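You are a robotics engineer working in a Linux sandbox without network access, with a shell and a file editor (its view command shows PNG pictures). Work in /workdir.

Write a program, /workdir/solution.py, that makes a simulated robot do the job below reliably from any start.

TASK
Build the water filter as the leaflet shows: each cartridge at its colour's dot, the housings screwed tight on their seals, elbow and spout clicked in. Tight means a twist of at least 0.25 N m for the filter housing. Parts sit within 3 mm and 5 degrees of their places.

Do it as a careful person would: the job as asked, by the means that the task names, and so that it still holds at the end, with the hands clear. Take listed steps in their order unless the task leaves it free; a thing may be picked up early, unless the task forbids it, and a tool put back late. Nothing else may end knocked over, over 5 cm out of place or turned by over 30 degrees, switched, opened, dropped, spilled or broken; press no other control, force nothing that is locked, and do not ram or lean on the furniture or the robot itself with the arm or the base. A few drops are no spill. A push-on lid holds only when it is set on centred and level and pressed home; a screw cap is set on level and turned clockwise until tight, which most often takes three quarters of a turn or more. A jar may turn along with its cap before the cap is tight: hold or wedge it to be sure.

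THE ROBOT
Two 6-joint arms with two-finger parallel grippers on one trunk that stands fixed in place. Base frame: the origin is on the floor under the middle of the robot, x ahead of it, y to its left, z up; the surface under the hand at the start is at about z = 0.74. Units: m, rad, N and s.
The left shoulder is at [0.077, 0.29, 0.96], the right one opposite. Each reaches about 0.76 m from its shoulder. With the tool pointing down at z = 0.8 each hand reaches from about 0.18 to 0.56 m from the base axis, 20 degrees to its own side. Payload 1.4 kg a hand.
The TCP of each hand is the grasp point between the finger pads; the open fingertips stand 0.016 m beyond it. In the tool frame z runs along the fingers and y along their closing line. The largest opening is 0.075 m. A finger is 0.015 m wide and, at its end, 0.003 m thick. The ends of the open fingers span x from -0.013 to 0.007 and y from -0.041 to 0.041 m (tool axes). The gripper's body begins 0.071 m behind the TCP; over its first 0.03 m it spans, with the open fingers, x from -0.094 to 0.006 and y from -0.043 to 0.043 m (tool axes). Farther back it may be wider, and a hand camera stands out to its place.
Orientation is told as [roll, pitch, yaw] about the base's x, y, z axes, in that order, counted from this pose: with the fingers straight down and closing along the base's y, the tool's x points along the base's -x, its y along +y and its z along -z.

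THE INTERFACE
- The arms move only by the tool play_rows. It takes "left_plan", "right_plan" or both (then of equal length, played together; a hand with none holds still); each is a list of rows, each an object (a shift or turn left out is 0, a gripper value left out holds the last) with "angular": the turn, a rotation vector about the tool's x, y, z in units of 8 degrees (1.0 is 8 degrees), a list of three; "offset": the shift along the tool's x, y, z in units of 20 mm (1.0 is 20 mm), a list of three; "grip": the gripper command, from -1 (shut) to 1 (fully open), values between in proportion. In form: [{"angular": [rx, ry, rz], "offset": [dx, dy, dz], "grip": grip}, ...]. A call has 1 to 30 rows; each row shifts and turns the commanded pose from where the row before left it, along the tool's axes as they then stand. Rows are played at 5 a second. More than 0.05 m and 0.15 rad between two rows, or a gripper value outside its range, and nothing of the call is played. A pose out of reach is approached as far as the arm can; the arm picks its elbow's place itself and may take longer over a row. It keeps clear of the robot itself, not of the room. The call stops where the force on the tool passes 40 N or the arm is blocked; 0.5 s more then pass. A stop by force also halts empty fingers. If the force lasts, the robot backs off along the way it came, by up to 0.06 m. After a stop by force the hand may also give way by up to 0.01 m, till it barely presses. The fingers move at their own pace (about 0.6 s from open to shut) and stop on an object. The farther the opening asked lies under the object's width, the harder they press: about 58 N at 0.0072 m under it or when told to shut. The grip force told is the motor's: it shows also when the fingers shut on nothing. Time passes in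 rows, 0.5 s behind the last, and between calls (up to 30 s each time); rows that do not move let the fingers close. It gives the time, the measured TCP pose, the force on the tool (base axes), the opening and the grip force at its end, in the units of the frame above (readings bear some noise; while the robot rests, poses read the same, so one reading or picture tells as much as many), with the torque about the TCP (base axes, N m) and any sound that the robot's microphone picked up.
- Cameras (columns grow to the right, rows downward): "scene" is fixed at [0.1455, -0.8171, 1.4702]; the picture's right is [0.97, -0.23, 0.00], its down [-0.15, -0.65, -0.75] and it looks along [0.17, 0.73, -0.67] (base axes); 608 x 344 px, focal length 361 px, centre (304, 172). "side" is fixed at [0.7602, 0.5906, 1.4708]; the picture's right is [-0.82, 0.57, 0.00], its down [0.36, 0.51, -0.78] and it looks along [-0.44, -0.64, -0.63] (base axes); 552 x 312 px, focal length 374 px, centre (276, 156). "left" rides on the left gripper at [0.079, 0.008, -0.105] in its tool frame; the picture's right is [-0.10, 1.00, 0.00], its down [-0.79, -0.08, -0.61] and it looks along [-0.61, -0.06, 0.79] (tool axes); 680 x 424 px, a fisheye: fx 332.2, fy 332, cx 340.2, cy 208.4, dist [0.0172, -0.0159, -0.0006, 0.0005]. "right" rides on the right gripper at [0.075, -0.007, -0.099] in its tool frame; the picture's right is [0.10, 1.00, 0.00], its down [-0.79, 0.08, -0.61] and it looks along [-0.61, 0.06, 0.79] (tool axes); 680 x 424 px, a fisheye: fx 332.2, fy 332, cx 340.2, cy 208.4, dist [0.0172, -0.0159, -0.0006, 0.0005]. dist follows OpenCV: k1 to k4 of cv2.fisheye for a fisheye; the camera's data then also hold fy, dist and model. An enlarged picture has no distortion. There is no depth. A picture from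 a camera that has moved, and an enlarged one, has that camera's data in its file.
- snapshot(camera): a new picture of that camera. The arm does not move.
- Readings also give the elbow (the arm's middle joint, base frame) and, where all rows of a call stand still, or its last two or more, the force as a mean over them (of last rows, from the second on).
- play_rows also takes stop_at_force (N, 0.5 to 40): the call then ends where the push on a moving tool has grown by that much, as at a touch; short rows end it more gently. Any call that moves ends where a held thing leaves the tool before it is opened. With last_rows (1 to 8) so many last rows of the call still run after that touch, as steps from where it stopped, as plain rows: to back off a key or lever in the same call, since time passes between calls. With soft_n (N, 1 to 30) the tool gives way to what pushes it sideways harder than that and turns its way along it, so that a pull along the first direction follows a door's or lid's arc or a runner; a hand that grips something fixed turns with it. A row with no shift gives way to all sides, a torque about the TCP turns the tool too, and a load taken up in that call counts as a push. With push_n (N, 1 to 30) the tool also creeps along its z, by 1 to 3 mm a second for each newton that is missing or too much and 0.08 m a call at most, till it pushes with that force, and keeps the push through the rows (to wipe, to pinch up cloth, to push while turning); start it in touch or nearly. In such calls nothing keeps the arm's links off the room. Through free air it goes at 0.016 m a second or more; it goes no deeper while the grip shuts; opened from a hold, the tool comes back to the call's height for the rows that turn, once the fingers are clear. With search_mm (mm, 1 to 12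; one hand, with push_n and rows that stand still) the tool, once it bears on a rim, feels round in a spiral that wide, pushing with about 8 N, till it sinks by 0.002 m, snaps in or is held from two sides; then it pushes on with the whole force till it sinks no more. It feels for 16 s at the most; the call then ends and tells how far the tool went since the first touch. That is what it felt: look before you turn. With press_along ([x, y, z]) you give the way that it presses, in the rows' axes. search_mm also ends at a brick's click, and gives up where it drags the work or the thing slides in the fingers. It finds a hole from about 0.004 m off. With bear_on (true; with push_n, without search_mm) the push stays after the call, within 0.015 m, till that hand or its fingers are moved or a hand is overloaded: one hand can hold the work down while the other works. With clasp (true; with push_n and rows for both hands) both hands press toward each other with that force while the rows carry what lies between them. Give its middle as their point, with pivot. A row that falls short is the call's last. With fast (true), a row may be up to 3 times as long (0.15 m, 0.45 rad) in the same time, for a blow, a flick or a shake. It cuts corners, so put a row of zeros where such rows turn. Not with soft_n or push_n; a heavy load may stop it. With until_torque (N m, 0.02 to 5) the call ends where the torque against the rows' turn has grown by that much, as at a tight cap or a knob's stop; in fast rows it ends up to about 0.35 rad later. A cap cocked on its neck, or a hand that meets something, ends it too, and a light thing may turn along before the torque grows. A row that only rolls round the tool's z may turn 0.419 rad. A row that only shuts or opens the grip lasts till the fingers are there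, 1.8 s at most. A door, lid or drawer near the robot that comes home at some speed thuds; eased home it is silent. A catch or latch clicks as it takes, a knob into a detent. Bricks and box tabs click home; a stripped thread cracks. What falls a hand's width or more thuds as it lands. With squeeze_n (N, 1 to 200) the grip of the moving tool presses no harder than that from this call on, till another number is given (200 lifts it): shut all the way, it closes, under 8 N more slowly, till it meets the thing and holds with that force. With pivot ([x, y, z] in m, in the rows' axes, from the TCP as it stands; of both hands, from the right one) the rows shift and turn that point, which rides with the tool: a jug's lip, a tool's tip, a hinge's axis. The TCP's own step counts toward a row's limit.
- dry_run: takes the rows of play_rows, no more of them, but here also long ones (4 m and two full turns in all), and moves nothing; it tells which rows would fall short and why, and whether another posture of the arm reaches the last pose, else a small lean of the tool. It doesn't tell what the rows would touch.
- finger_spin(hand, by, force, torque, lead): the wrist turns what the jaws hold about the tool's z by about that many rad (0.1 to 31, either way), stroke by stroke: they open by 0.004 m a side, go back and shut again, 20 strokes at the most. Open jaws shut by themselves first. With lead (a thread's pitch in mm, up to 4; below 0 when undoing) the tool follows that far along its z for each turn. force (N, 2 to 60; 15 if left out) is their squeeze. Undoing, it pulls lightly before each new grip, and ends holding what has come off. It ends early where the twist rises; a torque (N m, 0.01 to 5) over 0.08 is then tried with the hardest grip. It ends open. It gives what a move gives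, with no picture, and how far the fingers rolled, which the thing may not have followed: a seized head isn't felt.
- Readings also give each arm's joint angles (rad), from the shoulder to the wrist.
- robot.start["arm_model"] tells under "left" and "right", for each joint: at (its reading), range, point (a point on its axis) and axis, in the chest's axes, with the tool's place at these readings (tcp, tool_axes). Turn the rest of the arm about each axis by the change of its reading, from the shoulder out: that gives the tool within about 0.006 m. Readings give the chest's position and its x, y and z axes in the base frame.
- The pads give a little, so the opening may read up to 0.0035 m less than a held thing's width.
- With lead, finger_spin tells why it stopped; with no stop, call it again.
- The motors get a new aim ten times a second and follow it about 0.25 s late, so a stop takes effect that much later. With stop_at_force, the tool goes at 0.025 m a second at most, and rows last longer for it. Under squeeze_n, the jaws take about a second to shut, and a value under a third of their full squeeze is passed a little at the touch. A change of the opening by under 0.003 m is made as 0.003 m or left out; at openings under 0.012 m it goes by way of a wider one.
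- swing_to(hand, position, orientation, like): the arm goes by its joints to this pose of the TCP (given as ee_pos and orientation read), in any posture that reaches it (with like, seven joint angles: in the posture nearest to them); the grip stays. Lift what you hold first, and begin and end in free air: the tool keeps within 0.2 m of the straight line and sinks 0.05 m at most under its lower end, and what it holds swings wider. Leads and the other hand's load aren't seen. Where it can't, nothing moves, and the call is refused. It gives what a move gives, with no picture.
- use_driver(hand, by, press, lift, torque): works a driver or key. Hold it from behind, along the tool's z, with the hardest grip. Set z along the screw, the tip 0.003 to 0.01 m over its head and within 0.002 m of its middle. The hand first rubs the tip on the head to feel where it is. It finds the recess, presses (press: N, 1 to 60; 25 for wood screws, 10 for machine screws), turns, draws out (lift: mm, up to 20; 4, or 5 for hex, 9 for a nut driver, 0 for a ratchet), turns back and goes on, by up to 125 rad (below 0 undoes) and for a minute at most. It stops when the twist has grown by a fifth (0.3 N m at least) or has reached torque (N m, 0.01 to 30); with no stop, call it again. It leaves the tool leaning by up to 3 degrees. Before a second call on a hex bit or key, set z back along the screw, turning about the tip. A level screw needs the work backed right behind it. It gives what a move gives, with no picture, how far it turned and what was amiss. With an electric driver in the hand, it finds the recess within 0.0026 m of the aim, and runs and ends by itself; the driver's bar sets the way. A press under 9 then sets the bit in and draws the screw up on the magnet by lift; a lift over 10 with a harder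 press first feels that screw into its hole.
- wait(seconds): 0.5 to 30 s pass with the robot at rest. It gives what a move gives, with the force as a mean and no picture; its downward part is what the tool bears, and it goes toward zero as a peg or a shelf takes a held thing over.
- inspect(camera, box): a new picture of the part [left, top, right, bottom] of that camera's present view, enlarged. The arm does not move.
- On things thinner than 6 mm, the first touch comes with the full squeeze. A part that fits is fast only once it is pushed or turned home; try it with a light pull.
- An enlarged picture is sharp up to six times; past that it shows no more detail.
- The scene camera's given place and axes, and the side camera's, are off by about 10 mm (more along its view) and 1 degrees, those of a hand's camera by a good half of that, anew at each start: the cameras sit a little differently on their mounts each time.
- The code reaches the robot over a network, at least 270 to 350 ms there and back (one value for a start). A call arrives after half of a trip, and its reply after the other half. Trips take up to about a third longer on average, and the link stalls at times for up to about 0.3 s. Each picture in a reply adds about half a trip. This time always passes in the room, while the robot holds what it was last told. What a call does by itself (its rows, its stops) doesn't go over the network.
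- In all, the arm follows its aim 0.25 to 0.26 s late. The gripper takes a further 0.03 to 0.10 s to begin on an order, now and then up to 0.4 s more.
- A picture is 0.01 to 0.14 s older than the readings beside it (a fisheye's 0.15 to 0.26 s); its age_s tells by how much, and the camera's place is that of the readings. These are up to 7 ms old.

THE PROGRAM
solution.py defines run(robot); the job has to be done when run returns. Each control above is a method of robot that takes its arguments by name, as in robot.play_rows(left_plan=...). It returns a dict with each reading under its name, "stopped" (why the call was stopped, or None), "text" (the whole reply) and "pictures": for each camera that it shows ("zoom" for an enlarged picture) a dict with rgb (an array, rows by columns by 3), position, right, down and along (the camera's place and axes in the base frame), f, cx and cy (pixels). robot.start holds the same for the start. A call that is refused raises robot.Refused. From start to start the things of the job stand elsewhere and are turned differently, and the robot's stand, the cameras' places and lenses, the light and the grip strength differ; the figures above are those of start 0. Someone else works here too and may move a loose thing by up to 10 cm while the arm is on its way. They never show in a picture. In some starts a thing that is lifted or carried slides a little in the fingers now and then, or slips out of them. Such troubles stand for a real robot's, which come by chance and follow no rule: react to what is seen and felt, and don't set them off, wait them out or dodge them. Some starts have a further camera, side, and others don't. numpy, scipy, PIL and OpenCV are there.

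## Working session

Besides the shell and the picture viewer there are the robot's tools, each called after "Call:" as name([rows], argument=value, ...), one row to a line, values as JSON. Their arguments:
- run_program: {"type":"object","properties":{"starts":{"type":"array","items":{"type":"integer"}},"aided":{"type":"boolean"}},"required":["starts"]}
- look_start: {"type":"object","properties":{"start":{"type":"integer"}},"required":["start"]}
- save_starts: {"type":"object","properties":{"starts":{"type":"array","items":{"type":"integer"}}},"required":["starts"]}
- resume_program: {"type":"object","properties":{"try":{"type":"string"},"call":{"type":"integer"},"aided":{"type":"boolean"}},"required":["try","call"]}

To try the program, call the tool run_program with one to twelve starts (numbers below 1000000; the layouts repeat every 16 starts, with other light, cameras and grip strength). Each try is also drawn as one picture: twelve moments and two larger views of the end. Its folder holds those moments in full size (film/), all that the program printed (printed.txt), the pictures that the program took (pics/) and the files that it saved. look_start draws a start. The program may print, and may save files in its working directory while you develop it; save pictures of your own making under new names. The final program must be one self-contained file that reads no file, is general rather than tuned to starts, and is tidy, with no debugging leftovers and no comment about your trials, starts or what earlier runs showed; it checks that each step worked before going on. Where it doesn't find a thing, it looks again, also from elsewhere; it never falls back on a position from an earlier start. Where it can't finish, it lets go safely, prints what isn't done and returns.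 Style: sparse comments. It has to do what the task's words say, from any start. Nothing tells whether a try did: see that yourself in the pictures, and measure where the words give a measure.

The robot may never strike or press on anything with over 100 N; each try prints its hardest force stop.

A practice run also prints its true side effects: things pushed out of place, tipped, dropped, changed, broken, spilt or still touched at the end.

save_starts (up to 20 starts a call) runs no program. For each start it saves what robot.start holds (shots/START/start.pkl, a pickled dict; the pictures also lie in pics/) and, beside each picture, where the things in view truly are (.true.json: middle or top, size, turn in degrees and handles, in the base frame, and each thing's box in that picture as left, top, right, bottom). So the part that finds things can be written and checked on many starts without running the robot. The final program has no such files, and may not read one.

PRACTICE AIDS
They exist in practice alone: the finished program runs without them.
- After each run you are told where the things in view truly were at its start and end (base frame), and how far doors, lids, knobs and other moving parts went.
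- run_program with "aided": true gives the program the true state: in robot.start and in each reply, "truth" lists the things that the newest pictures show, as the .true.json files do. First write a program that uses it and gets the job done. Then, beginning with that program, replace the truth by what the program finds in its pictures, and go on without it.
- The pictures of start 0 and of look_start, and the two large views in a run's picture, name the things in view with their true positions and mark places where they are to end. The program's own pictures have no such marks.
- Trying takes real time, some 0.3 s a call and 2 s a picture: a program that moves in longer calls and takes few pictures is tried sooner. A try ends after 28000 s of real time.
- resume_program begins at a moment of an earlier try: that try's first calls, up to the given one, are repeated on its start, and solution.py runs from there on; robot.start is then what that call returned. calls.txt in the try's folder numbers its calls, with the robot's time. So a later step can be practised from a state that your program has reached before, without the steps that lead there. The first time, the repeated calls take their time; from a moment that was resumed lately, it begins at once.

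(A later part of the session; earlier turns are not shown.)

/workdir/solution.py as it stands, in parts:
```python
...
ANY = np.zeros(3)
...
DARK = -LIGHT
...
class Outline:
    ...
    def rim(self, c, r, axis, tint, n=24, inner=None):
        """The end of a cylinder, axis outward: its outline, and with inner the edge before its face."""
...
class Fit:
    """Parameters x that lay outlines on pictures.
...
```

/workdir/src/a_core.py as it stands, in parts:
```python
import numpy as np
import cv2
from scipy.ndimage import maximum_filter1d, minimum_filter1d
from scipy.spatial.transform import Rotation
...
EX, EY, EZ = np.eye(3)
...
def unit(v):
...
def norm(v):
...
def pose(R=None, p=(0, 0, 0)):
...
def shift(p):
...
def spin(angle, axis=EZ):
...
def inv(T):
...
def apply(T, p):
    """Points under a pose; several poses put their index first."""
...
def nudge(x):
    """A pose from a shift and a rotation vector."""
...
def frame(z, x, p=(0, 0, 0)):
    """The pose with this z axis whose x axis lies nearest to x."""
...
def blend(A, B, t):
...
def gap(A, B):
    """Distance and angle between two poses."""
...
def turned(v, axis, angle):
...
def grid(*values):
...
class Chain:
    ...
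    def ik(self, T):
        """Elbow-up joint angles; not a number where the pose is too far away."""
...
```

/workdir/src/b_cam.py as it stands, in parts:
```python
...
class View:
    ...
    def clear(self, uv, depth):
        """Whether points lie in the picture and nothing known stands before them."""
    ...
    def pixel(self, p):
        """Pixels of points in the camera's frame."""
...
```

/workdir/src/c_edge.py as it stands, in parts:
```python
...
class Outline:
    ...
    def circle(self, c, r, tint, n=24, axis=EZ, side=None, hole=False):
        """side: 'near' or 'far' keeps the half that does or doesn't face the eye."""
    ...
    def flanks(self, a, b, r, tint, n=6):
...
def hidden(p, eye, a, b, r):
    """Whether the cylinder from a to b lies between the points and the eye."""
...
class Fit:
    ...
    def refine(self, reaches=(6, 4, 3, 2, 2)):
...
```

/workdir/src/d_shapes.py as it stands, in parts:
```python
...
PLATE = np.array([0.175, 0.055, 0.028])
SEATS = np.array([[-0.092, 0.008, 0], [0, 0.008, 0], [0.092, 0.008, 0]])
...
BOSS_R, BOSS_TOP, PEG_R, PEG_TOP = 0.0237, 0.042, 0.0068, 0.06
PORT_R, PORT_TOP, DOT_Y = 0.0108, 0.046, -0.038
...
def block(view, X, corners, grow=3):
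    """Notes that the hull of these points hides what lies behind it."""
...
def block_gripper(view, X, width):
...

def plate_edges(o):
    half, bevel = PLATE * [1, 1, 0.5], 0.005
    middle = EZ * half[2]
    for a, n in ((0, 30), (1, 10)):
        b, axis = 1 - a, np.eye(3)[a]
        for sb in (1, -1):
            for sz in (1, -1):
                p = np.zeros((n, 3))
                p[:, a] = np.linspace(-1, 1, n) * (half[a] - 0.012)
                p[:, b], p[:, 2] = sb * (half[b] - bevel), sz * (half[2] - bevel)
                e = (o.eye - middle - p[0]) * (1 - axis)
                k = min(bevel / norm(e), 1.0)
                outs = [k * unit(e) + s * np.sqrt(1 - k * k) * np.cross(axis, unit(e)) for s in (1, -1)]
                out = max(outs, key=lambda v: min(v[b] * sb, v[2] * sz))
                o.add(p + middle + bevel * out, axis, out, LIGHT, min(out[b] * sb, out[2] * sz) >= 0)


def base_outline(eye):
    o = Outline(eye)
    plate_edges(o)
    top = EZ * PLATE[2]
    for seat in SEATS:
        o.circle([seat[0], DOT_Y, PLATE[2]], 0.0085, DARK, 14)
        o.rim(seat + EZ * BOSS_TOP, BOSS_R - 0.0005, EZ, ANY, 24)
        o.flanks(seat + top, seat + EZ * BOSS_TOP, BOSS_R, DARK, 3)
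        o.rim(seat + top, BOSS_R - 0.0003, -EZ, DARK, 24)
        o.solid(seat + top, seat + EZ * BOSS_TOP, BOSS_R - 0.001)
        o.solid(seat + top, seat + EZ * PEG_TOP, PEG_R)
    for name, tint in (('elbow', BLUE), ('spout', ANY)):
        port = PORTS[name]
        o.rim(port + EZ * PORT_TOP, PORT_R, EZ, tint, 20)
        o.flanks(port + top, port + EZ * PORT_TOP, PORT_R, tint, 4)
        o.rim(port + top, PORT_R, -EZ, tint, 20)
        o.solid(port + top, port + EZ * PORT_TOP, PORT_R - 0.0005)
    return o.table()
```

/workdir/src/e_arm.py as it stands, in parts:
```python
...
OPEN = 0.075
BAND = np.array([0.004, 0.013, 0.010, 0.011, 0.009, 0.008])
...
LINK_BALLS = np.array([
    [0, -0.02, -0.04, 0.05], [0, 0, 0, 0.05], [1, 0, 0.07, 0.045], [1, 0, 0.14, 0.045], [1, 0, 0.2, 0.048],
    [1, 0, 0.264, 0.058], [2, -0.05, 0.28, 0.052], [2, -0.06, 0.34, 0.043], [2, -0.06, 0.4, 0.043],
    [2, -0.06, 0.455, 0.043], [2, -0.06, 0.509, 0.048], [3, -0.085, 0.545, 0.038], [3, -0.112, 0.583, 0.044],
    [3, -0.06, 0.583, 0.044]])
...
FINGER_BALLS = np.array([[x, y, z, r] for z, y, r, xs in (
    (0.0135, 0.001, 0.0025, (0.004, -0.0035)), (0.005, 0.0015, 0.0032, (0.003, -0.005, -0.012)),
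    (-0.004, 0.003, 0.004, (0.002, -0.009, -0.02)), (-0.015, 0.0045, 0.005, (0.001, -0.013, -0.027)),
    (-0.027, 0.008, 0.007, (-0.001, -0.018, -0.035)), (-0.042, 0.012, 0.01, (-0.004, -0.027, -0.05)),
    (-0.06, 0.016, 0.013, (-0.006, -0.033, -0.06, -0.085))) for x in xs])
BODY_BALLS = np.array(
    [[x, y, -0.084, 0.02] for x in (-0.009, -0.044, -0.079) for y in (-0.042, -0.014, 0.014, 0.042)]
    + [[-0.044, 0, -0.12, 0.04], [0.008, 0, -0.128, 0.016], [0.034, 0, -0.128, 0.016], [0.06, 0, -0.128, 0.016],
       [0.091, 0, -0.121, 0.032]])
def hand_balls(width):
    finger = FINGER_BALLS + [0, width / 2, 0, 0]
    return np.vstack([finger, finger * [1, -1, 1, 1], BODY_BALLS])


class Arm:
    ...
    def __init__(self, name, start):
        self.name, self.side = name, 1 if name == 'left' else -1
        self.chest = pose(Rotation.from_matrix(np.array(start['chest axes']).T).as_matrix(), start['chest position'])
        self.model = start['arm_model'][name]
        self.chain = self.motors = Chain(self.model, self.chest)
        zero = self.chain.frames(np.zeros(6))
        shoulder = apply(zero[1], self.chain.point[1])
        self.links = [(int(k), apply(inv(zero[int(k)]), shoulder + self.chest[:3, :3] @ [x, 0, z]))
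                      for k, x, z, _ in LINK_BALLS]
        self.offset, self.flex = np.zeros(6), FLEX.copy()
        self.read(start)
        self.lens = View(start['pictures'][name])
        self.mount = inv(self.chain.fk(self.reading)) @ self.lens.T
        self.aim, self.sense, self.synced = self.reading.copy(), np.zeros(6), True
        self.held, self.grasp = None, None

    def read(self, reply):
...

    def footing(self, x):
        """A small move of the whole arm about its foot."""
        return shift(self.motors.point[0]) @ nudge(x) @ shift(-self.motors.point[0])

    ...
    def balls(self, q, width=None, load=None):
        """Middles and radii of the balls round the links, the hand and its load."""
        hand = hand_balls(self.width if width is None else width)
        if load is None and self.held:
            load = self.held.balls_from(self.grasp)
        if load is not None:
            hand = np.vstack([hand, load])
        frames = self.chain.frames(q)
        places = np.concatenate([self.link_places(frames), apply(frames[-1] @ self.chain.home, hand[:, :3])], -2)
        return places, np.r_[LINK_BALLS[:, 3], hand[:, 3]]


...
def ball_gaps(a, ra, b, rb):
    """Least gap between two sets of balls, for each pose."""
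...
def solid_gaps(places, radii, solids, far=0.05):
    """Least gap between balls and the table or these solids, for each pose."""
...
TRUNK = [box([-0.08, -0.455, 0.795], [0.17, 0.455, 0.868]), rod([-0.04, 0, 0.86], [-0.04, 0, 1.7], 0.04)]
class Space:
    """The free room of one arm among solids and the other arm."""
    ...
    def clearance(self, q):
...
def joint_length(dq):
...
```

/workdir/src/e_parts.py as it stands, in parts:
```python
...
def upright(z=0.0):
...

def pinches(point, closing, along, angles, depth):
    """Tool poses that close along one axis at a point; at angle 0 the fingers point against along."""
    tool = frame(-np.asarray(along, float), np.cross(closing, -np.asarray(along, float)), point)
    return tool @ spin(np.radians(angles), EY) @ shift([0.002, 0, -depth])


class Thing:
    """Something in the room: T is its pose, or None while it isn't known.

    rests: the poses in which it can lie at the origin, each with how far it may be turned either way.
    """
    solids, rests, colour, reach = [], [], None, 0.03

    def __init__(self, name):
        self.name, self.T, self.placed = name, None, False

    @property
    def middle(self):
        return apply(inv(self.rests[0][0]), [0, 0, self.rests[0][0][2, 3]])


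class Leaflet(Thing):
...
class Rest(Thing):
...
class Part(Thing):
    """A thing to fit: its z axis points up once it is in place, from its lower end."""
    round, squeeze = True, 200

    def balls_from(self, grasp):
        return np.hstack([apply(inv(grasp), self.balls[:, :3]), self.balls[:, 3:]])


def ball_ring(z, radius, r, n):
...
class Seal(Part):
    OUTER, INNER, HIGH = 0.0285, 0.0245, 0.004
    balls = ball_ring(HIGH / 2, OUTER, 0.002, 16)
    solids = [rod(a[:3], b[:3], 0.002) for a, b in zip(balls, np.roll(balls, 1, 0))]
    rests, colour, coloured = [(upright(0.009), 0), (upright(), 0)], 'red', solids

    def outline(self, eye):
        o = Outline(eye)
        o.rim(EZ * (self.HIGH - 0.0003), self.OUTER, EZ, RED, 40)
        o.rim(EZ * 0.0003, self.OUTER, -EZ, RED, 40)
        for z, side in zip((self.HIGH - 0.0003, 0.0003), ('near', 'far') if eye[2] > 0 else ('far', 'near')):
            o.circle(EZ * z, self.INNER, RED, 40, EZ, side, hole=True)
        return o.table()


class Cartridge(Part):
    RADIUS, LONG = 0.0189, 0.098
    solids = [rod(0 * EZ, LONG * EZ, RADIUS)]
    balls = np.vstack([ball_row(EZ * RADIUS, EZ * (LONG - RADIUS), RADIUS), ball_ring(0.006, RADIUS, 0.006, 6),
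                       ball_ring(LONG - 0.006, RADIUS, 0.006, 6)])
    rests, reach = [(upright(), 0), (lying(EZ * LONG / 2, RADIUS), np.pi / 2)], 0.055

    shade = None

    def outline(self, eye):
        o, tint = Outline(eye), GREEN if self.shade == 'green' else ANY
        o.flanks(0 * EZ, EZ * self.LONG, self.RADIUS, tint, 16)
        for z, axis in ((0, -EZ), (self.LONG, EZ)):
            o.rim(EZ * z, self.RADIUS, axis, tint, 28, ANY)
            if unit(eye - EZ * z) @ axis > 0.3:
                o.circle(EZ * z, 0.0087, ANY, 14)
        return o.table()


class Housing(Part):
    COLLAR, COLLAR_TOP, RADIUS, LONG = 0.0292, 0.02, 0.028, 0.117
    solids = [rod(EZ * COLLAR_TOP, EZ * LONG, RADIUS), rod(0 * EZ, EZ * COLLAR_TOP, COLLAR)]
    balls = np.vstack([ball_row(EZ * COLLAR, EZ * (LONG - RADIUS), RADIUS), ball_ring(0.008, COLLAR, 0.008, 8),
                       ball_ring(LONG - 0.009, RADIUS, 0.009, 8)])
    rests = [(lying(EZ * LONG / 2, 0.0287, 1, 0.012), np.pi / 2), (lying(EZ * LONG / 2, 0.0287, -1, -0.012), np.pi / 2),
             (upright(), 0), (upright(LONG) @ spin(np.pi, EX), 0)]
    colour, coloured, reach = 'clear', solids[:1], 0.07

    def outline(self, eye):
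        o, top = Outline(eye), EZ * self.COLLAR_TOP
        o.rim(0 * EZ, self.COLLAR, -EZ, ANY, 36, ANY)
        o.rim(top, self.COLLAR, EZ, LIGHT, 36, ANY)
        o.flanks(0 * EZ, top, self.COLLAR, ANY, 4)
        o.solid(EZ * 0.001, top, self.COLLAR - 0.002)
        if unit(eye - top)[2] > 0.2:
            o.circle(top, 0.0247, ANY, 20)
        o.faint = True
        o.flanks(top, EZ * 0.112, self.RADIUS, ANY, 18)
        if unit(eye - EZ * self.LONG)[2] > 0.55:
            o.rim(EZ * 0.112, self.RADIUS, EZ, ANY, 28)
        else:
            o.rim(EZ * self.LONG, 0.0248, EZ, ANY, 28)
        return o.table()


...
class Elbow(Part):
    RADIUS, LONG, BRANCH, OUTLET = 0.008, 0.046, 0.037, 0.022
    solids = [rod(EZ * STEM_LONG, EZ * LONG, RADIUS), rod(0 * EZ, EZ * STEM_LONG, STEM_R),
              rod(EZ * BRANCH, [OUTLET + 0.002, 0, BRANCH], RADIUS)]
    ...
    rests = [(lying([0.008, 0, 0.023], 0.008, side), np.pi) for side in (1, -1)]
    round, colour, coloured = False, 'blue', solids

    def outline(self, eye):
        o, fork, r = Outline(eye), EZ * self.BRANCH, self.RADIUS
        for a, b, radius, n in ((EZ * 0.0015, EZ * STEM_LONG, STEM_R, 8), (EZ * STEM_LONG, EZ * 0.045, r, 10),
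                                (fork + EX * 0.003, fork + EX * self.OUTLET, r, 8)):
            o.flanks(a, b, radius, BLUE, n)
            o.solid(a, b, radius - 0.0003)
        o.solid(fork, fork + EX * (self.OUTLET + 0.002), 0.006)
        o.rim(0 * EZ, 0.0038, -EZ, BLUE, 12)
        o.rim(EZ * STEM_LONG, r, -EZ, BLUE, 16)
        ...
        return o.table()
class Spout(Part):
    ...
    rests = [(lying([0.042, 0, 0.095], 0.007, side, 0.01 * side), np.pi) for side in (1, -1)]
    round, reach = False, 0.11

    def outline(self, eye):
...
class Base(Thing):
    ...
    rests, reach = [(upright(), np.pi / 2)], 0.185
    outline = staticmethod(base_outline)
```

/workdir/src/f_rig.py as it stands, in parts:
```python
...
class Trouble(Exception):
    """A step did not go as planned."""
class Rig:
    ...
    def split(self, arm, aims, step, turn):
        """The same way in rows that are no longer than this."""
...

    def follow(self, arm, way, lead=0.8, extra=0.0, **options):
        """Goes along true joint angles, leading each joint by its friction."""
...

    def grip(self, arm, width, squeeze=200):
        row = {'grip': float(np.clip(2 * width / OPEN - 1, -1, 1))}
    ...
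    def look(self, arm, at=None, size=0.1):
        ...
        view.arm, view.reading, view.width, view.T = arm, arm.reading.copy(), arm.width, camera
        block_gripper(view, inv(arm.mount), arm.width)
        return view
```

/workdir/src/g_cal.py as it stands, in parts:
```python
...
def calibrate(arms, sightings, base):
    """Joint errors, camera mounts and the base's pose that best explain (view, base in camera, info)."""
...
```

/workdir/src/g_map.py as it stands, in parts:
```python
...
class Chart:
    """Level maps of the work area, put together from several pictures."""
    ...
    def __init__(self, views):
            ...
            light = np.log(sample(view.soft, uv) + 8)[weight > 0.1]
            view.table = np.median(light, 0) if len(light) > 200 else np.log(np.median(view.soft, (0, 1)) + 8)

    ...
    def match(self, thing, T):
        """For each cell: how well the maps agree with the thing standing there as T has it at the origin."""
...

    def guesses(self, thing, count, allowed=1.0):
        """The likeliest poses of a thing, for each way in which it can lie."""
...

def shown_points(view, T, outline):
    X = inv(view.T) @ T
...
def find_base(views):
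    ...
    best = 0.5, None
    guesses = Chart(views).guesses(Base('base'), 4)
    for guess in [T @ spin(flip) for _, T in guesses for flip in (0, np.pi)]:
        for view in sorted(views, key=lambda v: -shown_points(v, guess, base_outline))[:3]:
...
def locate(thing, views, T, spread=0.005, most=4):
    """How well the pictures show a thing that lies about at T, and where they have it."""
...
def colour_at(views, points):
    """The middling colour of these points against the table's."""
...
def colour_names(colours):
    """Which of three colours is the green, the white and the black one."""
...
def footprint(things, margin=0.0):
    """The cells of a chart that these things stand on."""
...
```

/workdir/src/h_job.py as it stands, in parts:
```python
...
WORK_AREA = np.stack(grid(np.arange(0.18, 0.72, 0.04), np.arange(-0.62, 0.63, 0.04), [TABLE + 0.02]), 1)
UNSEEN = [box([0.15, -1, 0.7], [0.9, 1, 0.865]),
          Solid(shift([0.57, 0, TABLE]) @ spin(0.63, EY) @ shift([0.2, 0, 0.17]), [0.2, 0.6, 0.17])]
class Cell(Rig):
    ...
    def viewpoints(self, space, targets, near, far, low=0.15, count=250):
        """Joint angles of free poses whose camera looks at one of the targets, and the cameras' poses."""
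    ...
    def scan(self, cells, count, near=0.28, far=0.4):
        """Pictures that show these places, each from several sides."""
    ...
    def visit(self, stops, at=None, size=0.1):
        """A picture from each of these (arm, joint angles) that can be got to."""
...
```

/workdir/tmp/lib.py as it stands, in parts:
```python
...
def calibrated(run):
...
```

```bash
cd /workdir && python - <<'E'
s=open('/workdir/src/g_map.py').read()
a=s.index("    def guesses("); b=s.index("def shown_points")
s=s[:a]+'''    def guesses(self, thing, free=None):
        """The likeliest poses of a thing, best first; the cells that are free may change on the way."""
        poses, best, index = [], [], []
        for rest, turn in thing.rests:
            poses.append(spin(np.linspace(-turn, turn, int(2 * turn * thing.reach / 0.006) + 1)) @ rest)
            scores = np.array([self.match(thing, T) for T in poses[-1]])
            best.append(scores.max(0))
            index.append(scores.argmax(0))
        best = np.array(best)
        while True:
            if free is not None:
                best *= free
            k, i, j = np.unravel_index(best.argmax(), best.shape)
            yield float(best[k, i, j]), shift([self.X[i], self.Y[j], 0]) @ poses[k][index[k][i, j]]
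            best[k, np.hypot(self.X[:, None] - self.X[i], self.Y - self.Y[j]) < min(0.7 * thing.reach + 0.01, 0.06)] = 0


'''+s[b:]
s=s.replace("    guesses = Chart(views).guesses(Base('base'), 4)\n","    guesses = islice(Chart(views).guesses(Base('base')), 4)\n")
s=s.replace('''            view.table = np.median''','''            view.table = np.median''')
s+='''

def behind(outline, T, things):
    """The outline of a thing at T, less what these things hide."""
    rods = [solid.moved(inv(T) @ thing.T) for thing in things for solid in thing.solids if len(solid.half) == 2]

    def shape(eye):
        rows = outline(eye)
        for solid in rods:
            a, b = apply(solid.T, [-EZ * solid.half[1], EZ * solid.half[1]])
            rows[hidden(rows[:, :3], eye, a, b, solid.half[0] + 0.001), 12] = 0
        return rows
    return shape
'''
open('/workdir/src/g_map.py','w').write(s)

s=open('/workdir/src/a_core.py').read()
s=s.replace("import numpy as np\nimport cv2\n","from itertools import islice\n\nimport cv2\nimport numpy as np\n")
open('/workdir/src/a_core.py','w').write(s)

s=open('/workdir/src/d_shapes.py').read()
s=s.replace("def base_outline(eye):","def base_outline(eye, covered=(0, 0, 0)):\n    \"\"\"covered: for each seat, how many of its three parts are on.\"\"\"")
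s=s.replace('''    for seat in SEATS:
        o.circle([seat[0], DOT_Y, PLATE[2]], 0.0085, DARK, 14)
        o.rim(seat + EZ * BOSS_TOP, BOSS_R - 0.0005, EZ, ANY, 24)
        o.flanks(seat + top, seat + EZ * BOSS_TOP, BOSS_R, DARK, 3)
        o.rim(seat + top, BOSS_R - 0.0003, -EZ, DARK, 24)
''','''    for seat, parts in zip(SEATS, covered):
        o.circle([seat[0], DOT_Y, PLATE[2]], 0.0085, DARK, 14)
        if parts < 3:
            o.rim(seat + EZ * BOSS_TOP, BOSS_R - 0.0005, EZ, ANY, 24)
        if parts == 0:
            o.flanks(seat + top, seat + EZ * BOSS_TOP, BOSS_R, DARK, 3)
            o.rim(seat + top, BOSS_R - 0.0003, -EZ, DARK, 24)
''')
open('/workdir/src/d_shapes.py','w').write(s)

s=open('/workdir/src/e_parts.py').read()
s=s.replace('''    outline = staticmethod(base_outline)
''','''    covered = (0, 0, 0)

    def outline(self, eye):
        return base_outline(eye, self.covered)
''')
a=s.index("def pinches"); b=s.index("class Thing")
s=s[:a]+'''def pinches(points, closing, along, angles, depths, width, cost=0.0):
    """Holds that close along one axis: rows of the tool's pose in the part's frame, the width, and a cost.

    At angle 0 the fingers point against along; depth is how far beyond the TCP the point lies.
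    """
    points, along = np.atleast_2d(points), np.asarray(along, float)
    k, angle, depth = grid(np.arange(len(points)), np.radians(angles), depths)
    poses = frame(-along, np.cross(closing, -along), points[k]) @ spin(angle, EY) @ shift(0.001 * EX - depth[:, None] * EZ)
    return np.c_[poses.reshape(-1, 16), np.full(len(k), width), np.asarray(cost + 0.0 * k) + 25 * np.maximum(depth, 0)]


class Holds:
    def __init__(self, *rows):
        rows = np.vstack(rows)
        self.poses, self.width, self.cost = rows[:, :16].reshape(-1, 4, 4), rows[:, 16], rows[:, 17]


'''+s[b:]
s=s.replace("    solids, rests, colour, reach = [], [], None, 0.03\n","    solids, rests, colour, reach, sure = [], [], None, 0.03, 0.6\n")
s=s.replace('''    round, squeeze = True, 200
''','''    round, squeeze, play = True, 40, 0.016
''')
s=s.replace('''    rests, colour, coloured = [(upright(0.009), 0), (upright(), 0)], 'red', solids
''','''    rests, colour, coloured = [(upright(0.009), 0), (upright(), 0)], 'red', solids
    holds = Holds(pinches([0.0265, 0, 0.002], EX, EZ, range(-20, 60, 5), [0.0105, 0.0115, 0.0125], 0.004))
    squeeze, play, rise = 15, 0.011, 0.035
''')
s=s.replace('''np.pi / 2)], 0.055
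''','''np.pi / 2)], 0.055
    holds = Holds(*(pinches(EZ * z, EX, EZ, range(-180, 180, 10), [0.0, 0.006], 2 * 0.0189, cost)
                    for z, cost in ((0.078, 0), (0.086, 0.1), (0.06, 0.2), (0.035, 0.5), (0.018, 0.5))))
    rise = 0.03
''')
s=s.replace("    colour, coloured, reach = 'clear', solids[:1], 0.07\n","""    colour, coloured, reach = 'clear', solids[:1], 0.07
    holds = Holds(*(pinches(EZ * z, EX, EZ, range(-180, 180, 10), [0.0, 0.007], 2 * 0.028, cost)
                    for z, cost in ((0.095, 0), (0.075, 0.1), (0.055, 0.3), (0.035, 0.5))))
    rise = 0.12
""")
s=s.replace("    round, colour, coloured = False, 'blue', solids\n","""    round, colour, coloured = False, 'blue', solids
    holds = Holds(
        *(pinches(EZ * z, side * axis, EZ, range(-180, 180, 10), [0.003, 0.007, 0.01], width, cost)
          for side in (1, -1) for z, axis, width, cost in ((0.036, EY, 0.016, 0), (0.024, EX, 0.016, 0.3),
                                                         (0.008, EX, 0.01, 0.6), (0.008, EY, 0.01, 0.6))),
        *(pinches([0.008, 0, 0.037], side * EX, EZ, range(-180, 180, 10), [0.003, 0.007, 0.01], 0.032, 0.2)
          for side in (1, -1)))
    rise = 0.03
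""")
s=s.replace("    round, reach = False, 0.11\n","""    round, reach, sure = False, 0.11, 0.5
    holds = Holds(*(pinches(EZ * z, turned(EX, EZ, a), EZ, range(-150, 160, 10), [0.004, 0.0105], 0.012, cost)
                    for a in np.radians(np.arange(0, 360, 30)) for z, cost in ((0.045, 0), (0.07, 0.1), (0.1, 0.3), (0.13, 0.5))))
    rise = 0.03
""")
open('/workdir/src/e_parts.py','w').write(s)

s=open('/workdir/src/e_arm.py').read()
s=s.replace("        self.aim, self.sense, self.synced = self.reading.copy(), np.zeros(6), True\n","        self.aim, self.sense, self.synced = self.reading.copy(), np.zeros(6), True\n        self.leads = np.array([-BAND, 0 * BAND, BAND])\n")
s=s.replace('''    def footing(self''','''    def lead(self):
        """How far each joint's aim has to be ahead for it to move the way it is going."""
        return self.leads[self.sense.astype(int) + 1, np.arange(6)]

    def learn_leads(self, before):
        moved = (self.reading - before) * self.sense > 0.002
        lag = np.clip((self.aim - self.reading) * self.sense, -0.3 * BAND, 2.2 * BAND) * self.sense
        self.leads[self.sense.astype(int) + 1, np.arange(6)] += 0.6 * moved * (lag - self.lead())

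    def footing(self''')
open('/workdir/src/e_arm.py','w').write(s)

s=open('/workdir/src/f_rig.py').read()
a=s.index("    def follow("); b=s.index("    def grip(")
s=s[:a]+'''    def follow(self, arm, way, free=True, extra=0.0, **options):
        """Goes along true joint angles, leading each joint by its friction; free: nothing is touched."""
        way = np.atleast_2d(way)
        if np.isnan(way).any():
            raise Trouble(f'a pose is out of reach of the {arm.name} arm')
        aims, last, before = [], arm.reading, arm.reading
        for q in way - arm.error(way):
            moved = np.abs(q - last) > 0.0008
            sense = np.where(moved, np.sign(q - last), arm.sense)
            before = np.where(sense != arm.sense, last, before)
            arm.sense, last = sense, np.where(moved, q, last)
            aims.append(q + arm.lead() + extra)
        reply = self.play(arm, aims, **options)
        if free:
            arm.learn_leads(before)
        return reply

    def line(self, arm, goal, step=0.012, turn=0.1, **options):
        start = arm.T
        distance, angle = gap(start, goal)
        n = int(max(distance / step, angle / turn)) + 1
        return self.follow(arm, arm.chain.ik(blend(start, goal, np.arange(1, n + 1) / n)), **options)

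    def settle(self, arm, goal, within=0.0005, point=(0, 0, 0), tries=6):
        """Works the joints through their friction till this point of the tool is where goal has it."""
        for attempt in range(tries):
            miss = norm(apply(arm.T, point) - apply(goal, point))
            if miss < within and gap(arm.T, goal)[1] < 15 * within:
                break
            before, short = arm.reading, arm.chain.ik(goal) - arm.q
            self.line(arm, goal, step=0.006)
            stuck = (np.abs(short) > 0.001) & ((arm.reading - before) * arm.sense < 0.3 * np.abs(short))
            arm.leads[arm.sense.astype(int) + 1, np.arange(6)] += stuck * arm.sense * 0.15 * BAND
        return norm(apply(arm.T, point) - apply(goal, point))

'''+s[b:]
s=s.replace('''        block_gripper(view, inv(arm.mount), arm.width)
        return view''','''        block_gripper(view, inv(arm.mount), arm.width)
        other = self.other(arm)
        block_gripper(view, inv(camera) @ other.T, other.width)
        places, radii = other.balls(other.q, load=np.zeros((0, 4)))
        block_balls(view, places[radii > 0.014], radii[radii > 0.014])
        return view''')
open('/workdir/src/f_rig.py','w').write(s)
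s=open('/workdir/src/d_shapes.py').read()
s=s.replace('''def plate_edges(o)''','''def block_balls(view, places, radii):
    corners = np.stack(grid(*[[-0.6, 0.6]] * 3), 1)
    for place, r in zip(places, radii):
        block(view, inv(view.T), place + r * np.vstack([corners, np.eye(3), -np.eye(3)]))


def plate_edges(o)''')
open('/workdir/src/d_shapes.py','w').write(s)
E
cat > src/i_see.py <<'E'


# ---------------------------------------------------------------- keeping track of the things

class Watch(Cell):
    """Knows where the things of the job are."""

    def __init__(self, robot):
        super().__init__(robot)
        self.base, self.leaflet, self.rest = Base('base'), Leaflet('leaflet'), Rest('wooden rest')
        self.seals = [Seal('seal') for _ in SEATS]
        self.cartridges = [Cartridge('cartridge') for _ in SEATS]
        self.housings = [Housing('housing') for _ in SEATS]
        self.elbow, self.spout = Elbow('elbow'), Spout('spout')
        self.things = [self.base, self.leaflet, *self.cartridges, *self.seals, self.elbow, *self.housings,
                       self.spout, self.rest]
        self.dots = None

    def missing(self):
        return [t for t in self.things if t.T is None]

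    def survey(self):
        views = self.scan(WORK_AREA, 16)
        self.base.T = self.calibrate(views)
        self.search(views)
        dots = apply(self.base.T, SEATS * [1, 0, 0] + [0, DOT_Y, PLATE[2]])
        self.dots = colour_names([colour_at(views, dot + ball_ring(0, 0.004, 0, 5)[:, :3]) for dot in dots])
        shades = [colour_at(views, apply(c.T, ball_ring(0.085, 0.0135, 0, 8)[:, :3])) for c in self.cartridges]
        for cartridge, shade in zip(self.cartridges, colour_names(shades)):
            cartridge.name, cartridge.shade = f'{shade} cartridge', shade

    def search(self, views):
        """Looks in these pictures, and then in more, till every thing is found."""
        for attempt in range(4):
            self.unseen = UNSEEN if self.leaflet.T is None else UNSEEN[:1]
            chart = Chart(views)
            for kind in dict.fromkeys(type(t) for t in self.missing()):
                self.seek(chart, [t for t in self.missing() if type(t) is kind])
            if not self.missing():
                self.unseen = []
                return
            views += self.scan(WORK_AREA, 10)
        raise Trouble('not found: ' + ', '.join(t.name for t in self.missing()))

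    def seek(self, chart, wanted):
        kind = wanted[0]
        others = lambda: [t for t in self.things if t.T is not None and not self.holder(t)
                          and {type(t), type(kind)} != {Seal, Rest}]
        free = ~footprint(others(), 0.008) & (chart.X[:, None] > 0.16) & (np.abs(chart.Y) < 0.66)
        if kind is self.leaflet:
            free &= chart.X[:, None] > self.base.T[0, 3]
        doubtful = []

        def accept(T):
            thing = wanted.pop(0)
            thing.T = T
            free[footprint([thing], 0.012)] = False

        for score, guess in islice(chart.guesses(kind, free), 8 + 5 * len(wanted)):
            share, T = locate(kind, chart.views, guess)
            if share > kind.sure and not self.overlaps(kind, T, others()):
                accept(T)
            else:
                doubtful.append((score * share, share, T))
            if not wanted:
                return
        for _, share, T in sorted(doubtful, key=lambda d: -d[0])[:2 + len(wanted)]:
            if wanted and share > 0.3 and not self.overlaps(kind, T, others()):
                share, T = locate(kind, self.close_looks(kind, T, 2), T) if isinstance(kind, Part) else (1, T)
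                if share > kind.sure - 0.15:
                    accept(T)

    def overlaps(self, thing, T, others):
        inner = [(T @ solid.T)[:3, 3] for solid in thing.solids] + [apply(T, thing.middle)]
        return any(solid.moved(t.T).distance(np.array(inner)).min() < -0.001 for t in others for solid in t.solids)

    def holder(self, thing):
        return next((arm for arm in self.arms if arm.held is thing), None)

    def in_sight(self, arm, cameras, points, skip=()):
        """For each camera pose, the share of the points that nothing hides."""
        eyes = cameras[:, :3, 3]
        block_gripper(arm.lens, inv(arm.mount), arm.width)
        p = apply(inv(cameras), points)
        shown = arm.lens.clear(arm.lens.pixel(p), np.linalg.norm(p, axis=-1))
        arm.lens.blocked[:] = 9
        rays = points[:, None] + unit(eyes[:, None] - points)[:, :, None] * np.arange(0.012, 0.17, 0.012)[:, None]
        other = self.other(arm)
        places, radii = other.balls(other.q, load=np.zeros((0, 4)))
        rays = rays.reshape(-1, *rays.shape[2:])
        zero = np.zeros(rays.shape[1])
        known = [solid for solid in self.solids(skip) if solid not in self.unseen]
        free = np.minimum(solid_gaps(rays, zero, known), ball_gaps(rays, zero, places, radii + 0.002)) > 0
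        return (shown & free.reshape(shown.shape)).mean(1)

    def good_view(self, arm, points, skip, unlike=(), near=0.17, far=0.36, low=0.3, alone=False):
        """The worth and joint angles of a look at these points, from a side unlike those given."""
        middle = points.mean(0)
        q, cameras = self.viewpoints(self.space(arm, alone=alone), middle, near, far, low, 200)
        if not len(q):
            return 0.0, None
        way = cameras[:, :3, 3] - middle
        worth = self.in_sight(arm, cameras, points, skip) ** 2 * (near / np.linalg.norm(way, axis=1)) ** 0.5
        for side in unlike:
            worth *= np.linalg.norm(np.cross(unit(way), unit(side)), axis=1) ** 2
        worth *= 1 - 0.15 * np.minimum(joint_length(q - arm.q), 1)
        return worth.max(), q[worth.argmax()]

    def close_looks(self, thing, T, count):
        """Enlarged pictures of what lies at T, from several sides."""
        points, views = apply(T, thing.balls[::len(thing.balls) // 6 + 1, :3]), []
        for _ in range(count):
            unlike = [view.T[:3, 3] - points.mean(0) for view in views]
            options = [(*self.good_view(arm, points, [thing], unlike, low=0.6, alone=True), arm)
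                       for arm in self.arms if not arm.held]
            worth, q, arm = max(options, key=lambda option: option[0])
            if worth > 0:
                views += self.visit([(arm, q)], apply(T, thing.middle), thing.reach + 0.025)
        return views

    def find_again(self, thing):
        """Looks for a thing that isn't where it was, first near that place."""
        last, thing.T = apply(thing.T, thing.middle), None
        near = np.linalg.norm((WORK_AREA - last)[:, :2], axis=1) < 0.2
        self.unseen = UNSEEN[:1]
        self.search(self.scan(WORK_AREA[near] if near.any() else WORK_AREA, 6))

    def gauge(self, arm, views, doubt=1.0):
        """Refines how a part sits in the hand, and where that is against the base.

        Returns the share of its outline that was found. The base is taken as known and the cameras' places as
        slightly wrong; the grasp that is kept includes the arm's own error in this posture.
        """
        part, tool, grasp = arm.held, arm.T, arm.grasp
        part.T = tool @ inv(grasp)
        spread = np.r_[np.array([0.002, 0.0008, 0.002, 0.015, 0.06, 0.015]) * doubt,
                       np.tile([0.0012] * 3 + [0.004] * 3, len(views))]
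        if not part.round:
            spread[3:6] = np.maximum(spread[3:6], 0.05 * doubt * np.abs(grasp[2, :3]))
        near = [t for t in self.things if t is not self.base and t.T is not None and norm(t.T[:3, 3] - part.T[:3, 3]) < 0.3]
        focus = shift(part.T[:3, 3])
        error = lambda x, k: focus @ nudge(x[6 * k + 6:6 * k + 12]) @ inv(focus)
        held = lambda x: tool @ nudge(x[:6]) @ inv(grasp)
        own = next(k for k, view in enumerate(views) if view.arm is arm)
        part_terms, base_terms = [], []
        for k, view in enumerate(views):
            to_camera = inv(view.T)
            part_terms.append((view, behind(part.outline, part.T, [t for t in near + [self.base] if t is not part]),
                               lambda x, k=k, C=to_camera: C @ inv(error(x, k)) @ error(x, own) @ held(x)))
            base_terms.append((view, behind(self.base.outline, self.base.T, near),
                               lambda x, k=k, C=to_camera: C @ inv(error(x, k)) @ self.base.T))
        fit = Fit(base_terms, spread).search(5).refine((3, 2))
        fit = Fit(part_terms + base_terms, spread, fit.x).search(8 * doubt ** 0.5).search(4).refine((3, 2, 2))
        part.T = error(fit.x, own) @ held(fit.x)
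        arm.grasp = inv(part.T) @ tool
        self.fit = fit
        return fit
E
cat > src/j_plan.py <<'E'


# ---------------------------------------------------------------- choosing holds

TURNS = spin(np.radians(np.arange(0, 360, 10)))
BACK = 0.04
NO_LOAD = np.zeros((0, 4))


def backed(tool, distance=BACK):
    return tool @ shift(-distance * EZ)


def raised(T, height):
    return shift(height * EZ) @ T


def opening(part, width):
    return np.minimum(width + part.play, OPEN)


class Planner(Watch):
    """Chooses how to take a part so that it can be put in its place, if need be by way of the other hand."""

    def stances(self, arm, part, at, holds, rise):
        """For each hold of a part at this pose: its least cost, and the part's pose (turned, if round) for it."""
        poses = at @ TURNS if part.round else at[None]
        tools = (poses[:, None] @ holds.poses).reshape(-1, 4, 4)
        width, cost = (np.tile(each, len(poses)) for each in (holds.width, holds.cost))
        steps = [tools, backed(tools), raised(tools, rise), backed(tools, BACK / 2), raised(tools, rise / 2)]
        q = np.array([arm.chain.ik(T) for T in steps])
        margin = arm.chain.margin(q).min(0)
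        cost = np.where(margin > 0.04, cost + 0.6 * np.exp(-np.maximum(margin, 0) / 0.12), np.inf)
        other = self.other(arm)
        parked, solids = other.balls(self.parked(other), load=NO_LOAD), self.solids([part])
        for each in np.unique(width):
            for k, (own, span) in enumerate([(1, 1), (1, 1), (0, 0), (1, 1), (0, 0)]):
                some = np.flatnonzero((width == each) & np.isfinite(cost))
                space = Space(arm, solids + [solid.moved(at) for solid in part.solids] * own, parked,
                              opening(part, each) if span else each, NO_LOAD)
                room = space.clearance(q[k, some])
                cost[some] += np.where(room > part.room, 0.1 * np.exp(-np.maximum(room, 0) / 0.003), np.inf)
        cost = cost.reshape(len(poses), -1)
        return cost.min(0), poses[cost.argmin(0)]

    def meetings(self, giver, part, gives, takes, rounds=3):
        """Hand-overs found by trying: rows of (cost, giver's hold, giver's tool pose, taker's hold, its grasp)."""
        taker, rng, found = self.other(giver), self.rng, []
        solids = self.solids([part])
        tools = pose(Rotation.random(9000, random_state=rng).as_matrix(),
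                     rng.uniform([0.28, -0.14, 0.9], [0.52, 0.14, 1.12], (9000, 3)))
        q = giver.chain.ik(tools)
        keep = giver.chain.margin(q) > 0.15
        tools, q = tools[keep], q[keep]
        keep = Space(giver, solids, None, OPEN, NO_LOAD).clearance(q) > 0.015
        tools, q = tools[keep], q[keep]
        chance = lambda holds: unit(np.exp(-(holds.cost - holds.cost.min()) / 0.6) ** 0.5) ** 2
        if not np.isfinite(gives.cost.min() + takes.cost.min()):
            return found
        for _ in range(rounds):
            n = 15000
            i, j, k = rng.choice(len(gives.cost), n, p=chance(gives)), rng.choice(len(takes.cost), n, p=chance(takes)), rng.integers(len(q), size=n)
            grasps = (TURNS[rng.integers(len(TURNS), size=n)] if part.round else np.eye(4)) @ takes.poses[j]
            places = tools[k] @ inv(gives.poses[i])
            taken = places @ grasps
            steps = np.array([q[k], giver.chain.ik(backed(tools[k])), taker.chain.ik(taken), taker.chain.ik(backed(taken))])
            margin = np.minimum(giver.chain.margin(steps[:2]).min(0), taker.chain.margin(steps[2:]).min(0))
            cost = gives.cost[i] + takes.cost[j] + 0.6 * np.exp(-np.maximum(margin, 0) / 0.12)
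            live = np.flatnonzero(margin > 0.08)[:1500]
            widths = opening(part, gives.width[i])[:, None], opening(part, takes.width[j])[:, None]
            for a, b in ((0, 2), (1, 2), (0, 3)):
                one, two = giver.balls(steps[a, live], widths[0][live], NO_LOAD), taker.balls(steps[b, live], widths[1][live], NO_LOAD)
                load = apply(places[live], part.balls[:, :3]), part.balls[:, 3]
                room = np.min([ball_gaps(*one, *two), ball_gaps(*load, *two) + 0.002, ball_gaps(*load, *one) + 0.002,
                               solid_gaps(*load, TRUNK + solids) - 0.02,
                               solid_gaps(two[0][:, 4:], two[1][4:], TRUNK + solids) - 0.01], 0)
                cost[live] += 0.3 * np.exp(-np.maximum(room, 0) / 0.004)
                live = live[room > 0.003]
            found += [(cost[m], i[m], tools[k[m]], j[m], grasps[m]) for m in live]
        return sorted(found, key=lambda meeting: meeting[0])

    def by_way_of(self, giver, part, takes):
        """For each hold of the giver: the cost of handing over to one of these holds, and of what follows."""
        cost = np.full(len(part.holds.cost), np.inf)
        for total, i, *_ in self.meetings(giver, part, part.holds, part.holds.costing(takes), 6):
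            cost[i] = min(cost[i], total + 1.0)
        return cost
E
python - <<'E'
s=open('/workdir/src/e_parts.py').read()
s=s.replace('''class Holds:
    def __init__(self, *rows):
        rows = np.vstack(rows)
        self.poses, self.width, self.cost = rows[:, :16].reshape(-1, 4, 4), rows[:, 16], rows[:, 17]
''','''class Holds:
    def __init__(self, *rows):
        self.rows = np.vstack(rows)
        self.poses, self.width, self.cost = self.rows[:, :16].reshape(-1, 4, 4), self.rows[:, 16], self.rows[:, 17]

    def costing(self, cost):
        return Holds(np.c_[self.rows[:, :17], cost])
''')
s=s.replace("round, squeeze, play = True, 40, 0.016","round, squeeze, play, room = True, 40, 0.016, 0.0005")
open('/workdir/src/e_parts.py','w').write(s)
s=open('/workdir/src/e_arm.py').read()
s=s.replace('''    finger = FINGER_BALLS + [0, width / 2, 0, 0]
    return np.vstack([finger, finger * [1, -1, 1, 1], BODY_BALLS])
''','''    balls = np.vstack([FINGER_BALLS, FINGER_BALLS * [1, -1, 1, 1], BODY_BALLS])
    side = np.repeat([0.5, -0.5, 0], [len(FINGER_BALLS)] * 2 + [len(BODY_BALLS)])
    return balls[:, :3] + (side * width)[..., None] * EY, balls[:, 3]
''')
s=s.replace('''        hand = hand_balls(self.width if width is None else width)
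''','''        hand, radii = hand_balls(self.width if width is None else width)
''').replace('''        if load is not None:
            hand = np.vstack([hand, load])
''','''        if load is not None and len(load):
            hand, radii = np.vstack([hand, load[:, :3]]), np.r_[radii, load[:, 3]]
''').replace("self.chain.home, hand[:, :3])], -2)\n        return places, np.r_[LINK_BALLS[:, 3], hand[:, 3]]","self.chain.home, hand)], -2)\n        return places, np.r_[LINK_BALLS[:, 3], radii]")
open('/workdir/src/e_arm.py','w').write(s)
E
cat >> tmp/lib.py <<'E'

def offline(run,cls=None):
    """a planner with things placed from the survey pictures (cached)"""
    import os
    arms,V,th,B=calibrated(run); D=pickle.load(open(run+'/survey.pkl','rb'))
    class R: start=D['start']
    c=(cls or Planner)(R); c.left,c.right=c.arms=arms; c.base.T=B; f=run+'/things.pkl'
    for a in arms: a.reading=c.parked(a); a.width=OPEN
    if not os.path.exists(f):
        c.close_looks=lambda *a:V; c.scan=lambda *a:[]
        try: c.search(V)
        except Trouble as e: print(e)
        dots = apply(B, SEATS * [1, 0, 0] + [0, DOT_Y, PLATE[2]])
        print(run,colour_names([colour_at(V, d + ball_ring(0, 0.004, 0, 5)[:, :3]) for d in dots]),end=' ')
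        sh=colour_names([colour_at(V, apply(k.T, ball_ring(0.085, 0.0135, 0, 8)[:, :3])) for k in c.cartridges])
        for k,s in zip(c.cartridges,sh): k.name=s+' '+k.name
        for t in c.things[1:]:
            if t.T is not None:
                m=apply(t.T,t.middle if t is not c.leaflet else [.0965,0,0]); print(round(1000*min(norm((m-u['p'])[:2]) for u in th if t.name.split()[0] in u['name'])),end=' ')
        print(flush=True)
        pickle.dump([(t.name,t.T) for t in c.things],open(f,'wb'))
    for t,(n,T) in zip(c.things,pickle.load(open(f,'rb'))): t.name,t.T=n,T
    c.unseen=[]
    return c
RUNS=sorted(glob.glob('runs/009_start*'))+sorted(glob.glob('runs/010_start*'))
E
cat > tmp/d3.py <<'E'
exec(open('/workdir/tmp/lib.py').read())
for r in RUNS[int(sys.argv[1]):int(sys.argv[2])]:
    t=time.time(); offline(r)
E
(OMP_NUM_THREADS=1 python tmp/d3.py 0 8 > tmp/o1 2>&1 & OMP_NUM_THREADS=1 python tmp/d3.py 8 16 > tmp/o2 2>&1; wait); cat tmp/o1 tmp/o2
```

```text
runs/009_start16 ['white', 'black', 'green'] 6 4 4 3 4 3 2 3 1 1 2 3 4 
runs/009_start17 ['white', 'black', 'green'] 2 1 0 1 1 1 1 2 2 0 3 0 14 
not found: housing
runs/009_start18 ['white', 'black', 'green'] 4 1 2 1 1 1 0 2 1 22 0 1 
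runs/009_start19 ['white', 'black', 'green'] 4 2 1 1 1 0 1 1 1 1 1 2 1 
runs/009_start20 ['white', 'black', 'green'] 1 2 3 2 1 0 1 4 0 1 1 4 0 
not found: housing
runs/009_start21 ['white', 'black', 'green'] 4 4 3 2 2 3 2 1 5 3 3 3 
runs/009_start22 ['white', 'black', 'green'] 0 2 2 3 0 1 2 3 1 1 1 2 2 
runs/009_start23 ['white', 'black', 'green'] 0 2 3 2 2 1 2 1 4 2 4 1 1 
runs/010_start24 ['white', 'black', 'green'] 2 3 2 2 1 1 1 3 0 2 1 4 2 
runs/010_start25 ['white', 'black', 'green'] 4 3 3 1 0 1 1 4 1 1 0 4 1 
runs/010_start26 ['white', 'black', 'green'] 1 3 3 2 2 2 2 3 3 4 4 2 2 
runs/010_start27 ['white', 'black', 'green'] 3 3 4 1 1 2 2 2 3 2 2 4 2 
runs/010_start28 ['white', 'black', 'green'] 3 1 1 1 1 1 2 4 1 2 1 3 2 
runs/010_start29 ['white', 'black', 'green'] 2 0 4 2 1 2 0 5 3 3 3 5 1 
runs/010_start30 ['white', 'black', 'green'] 3 3 3 3 2 3 4 4 5 5 4 1 3 
runs/010_start31 ['white', 'black', 'green'] 5 1 1 0 1 1 1 3 1 2 3 2 2 
```

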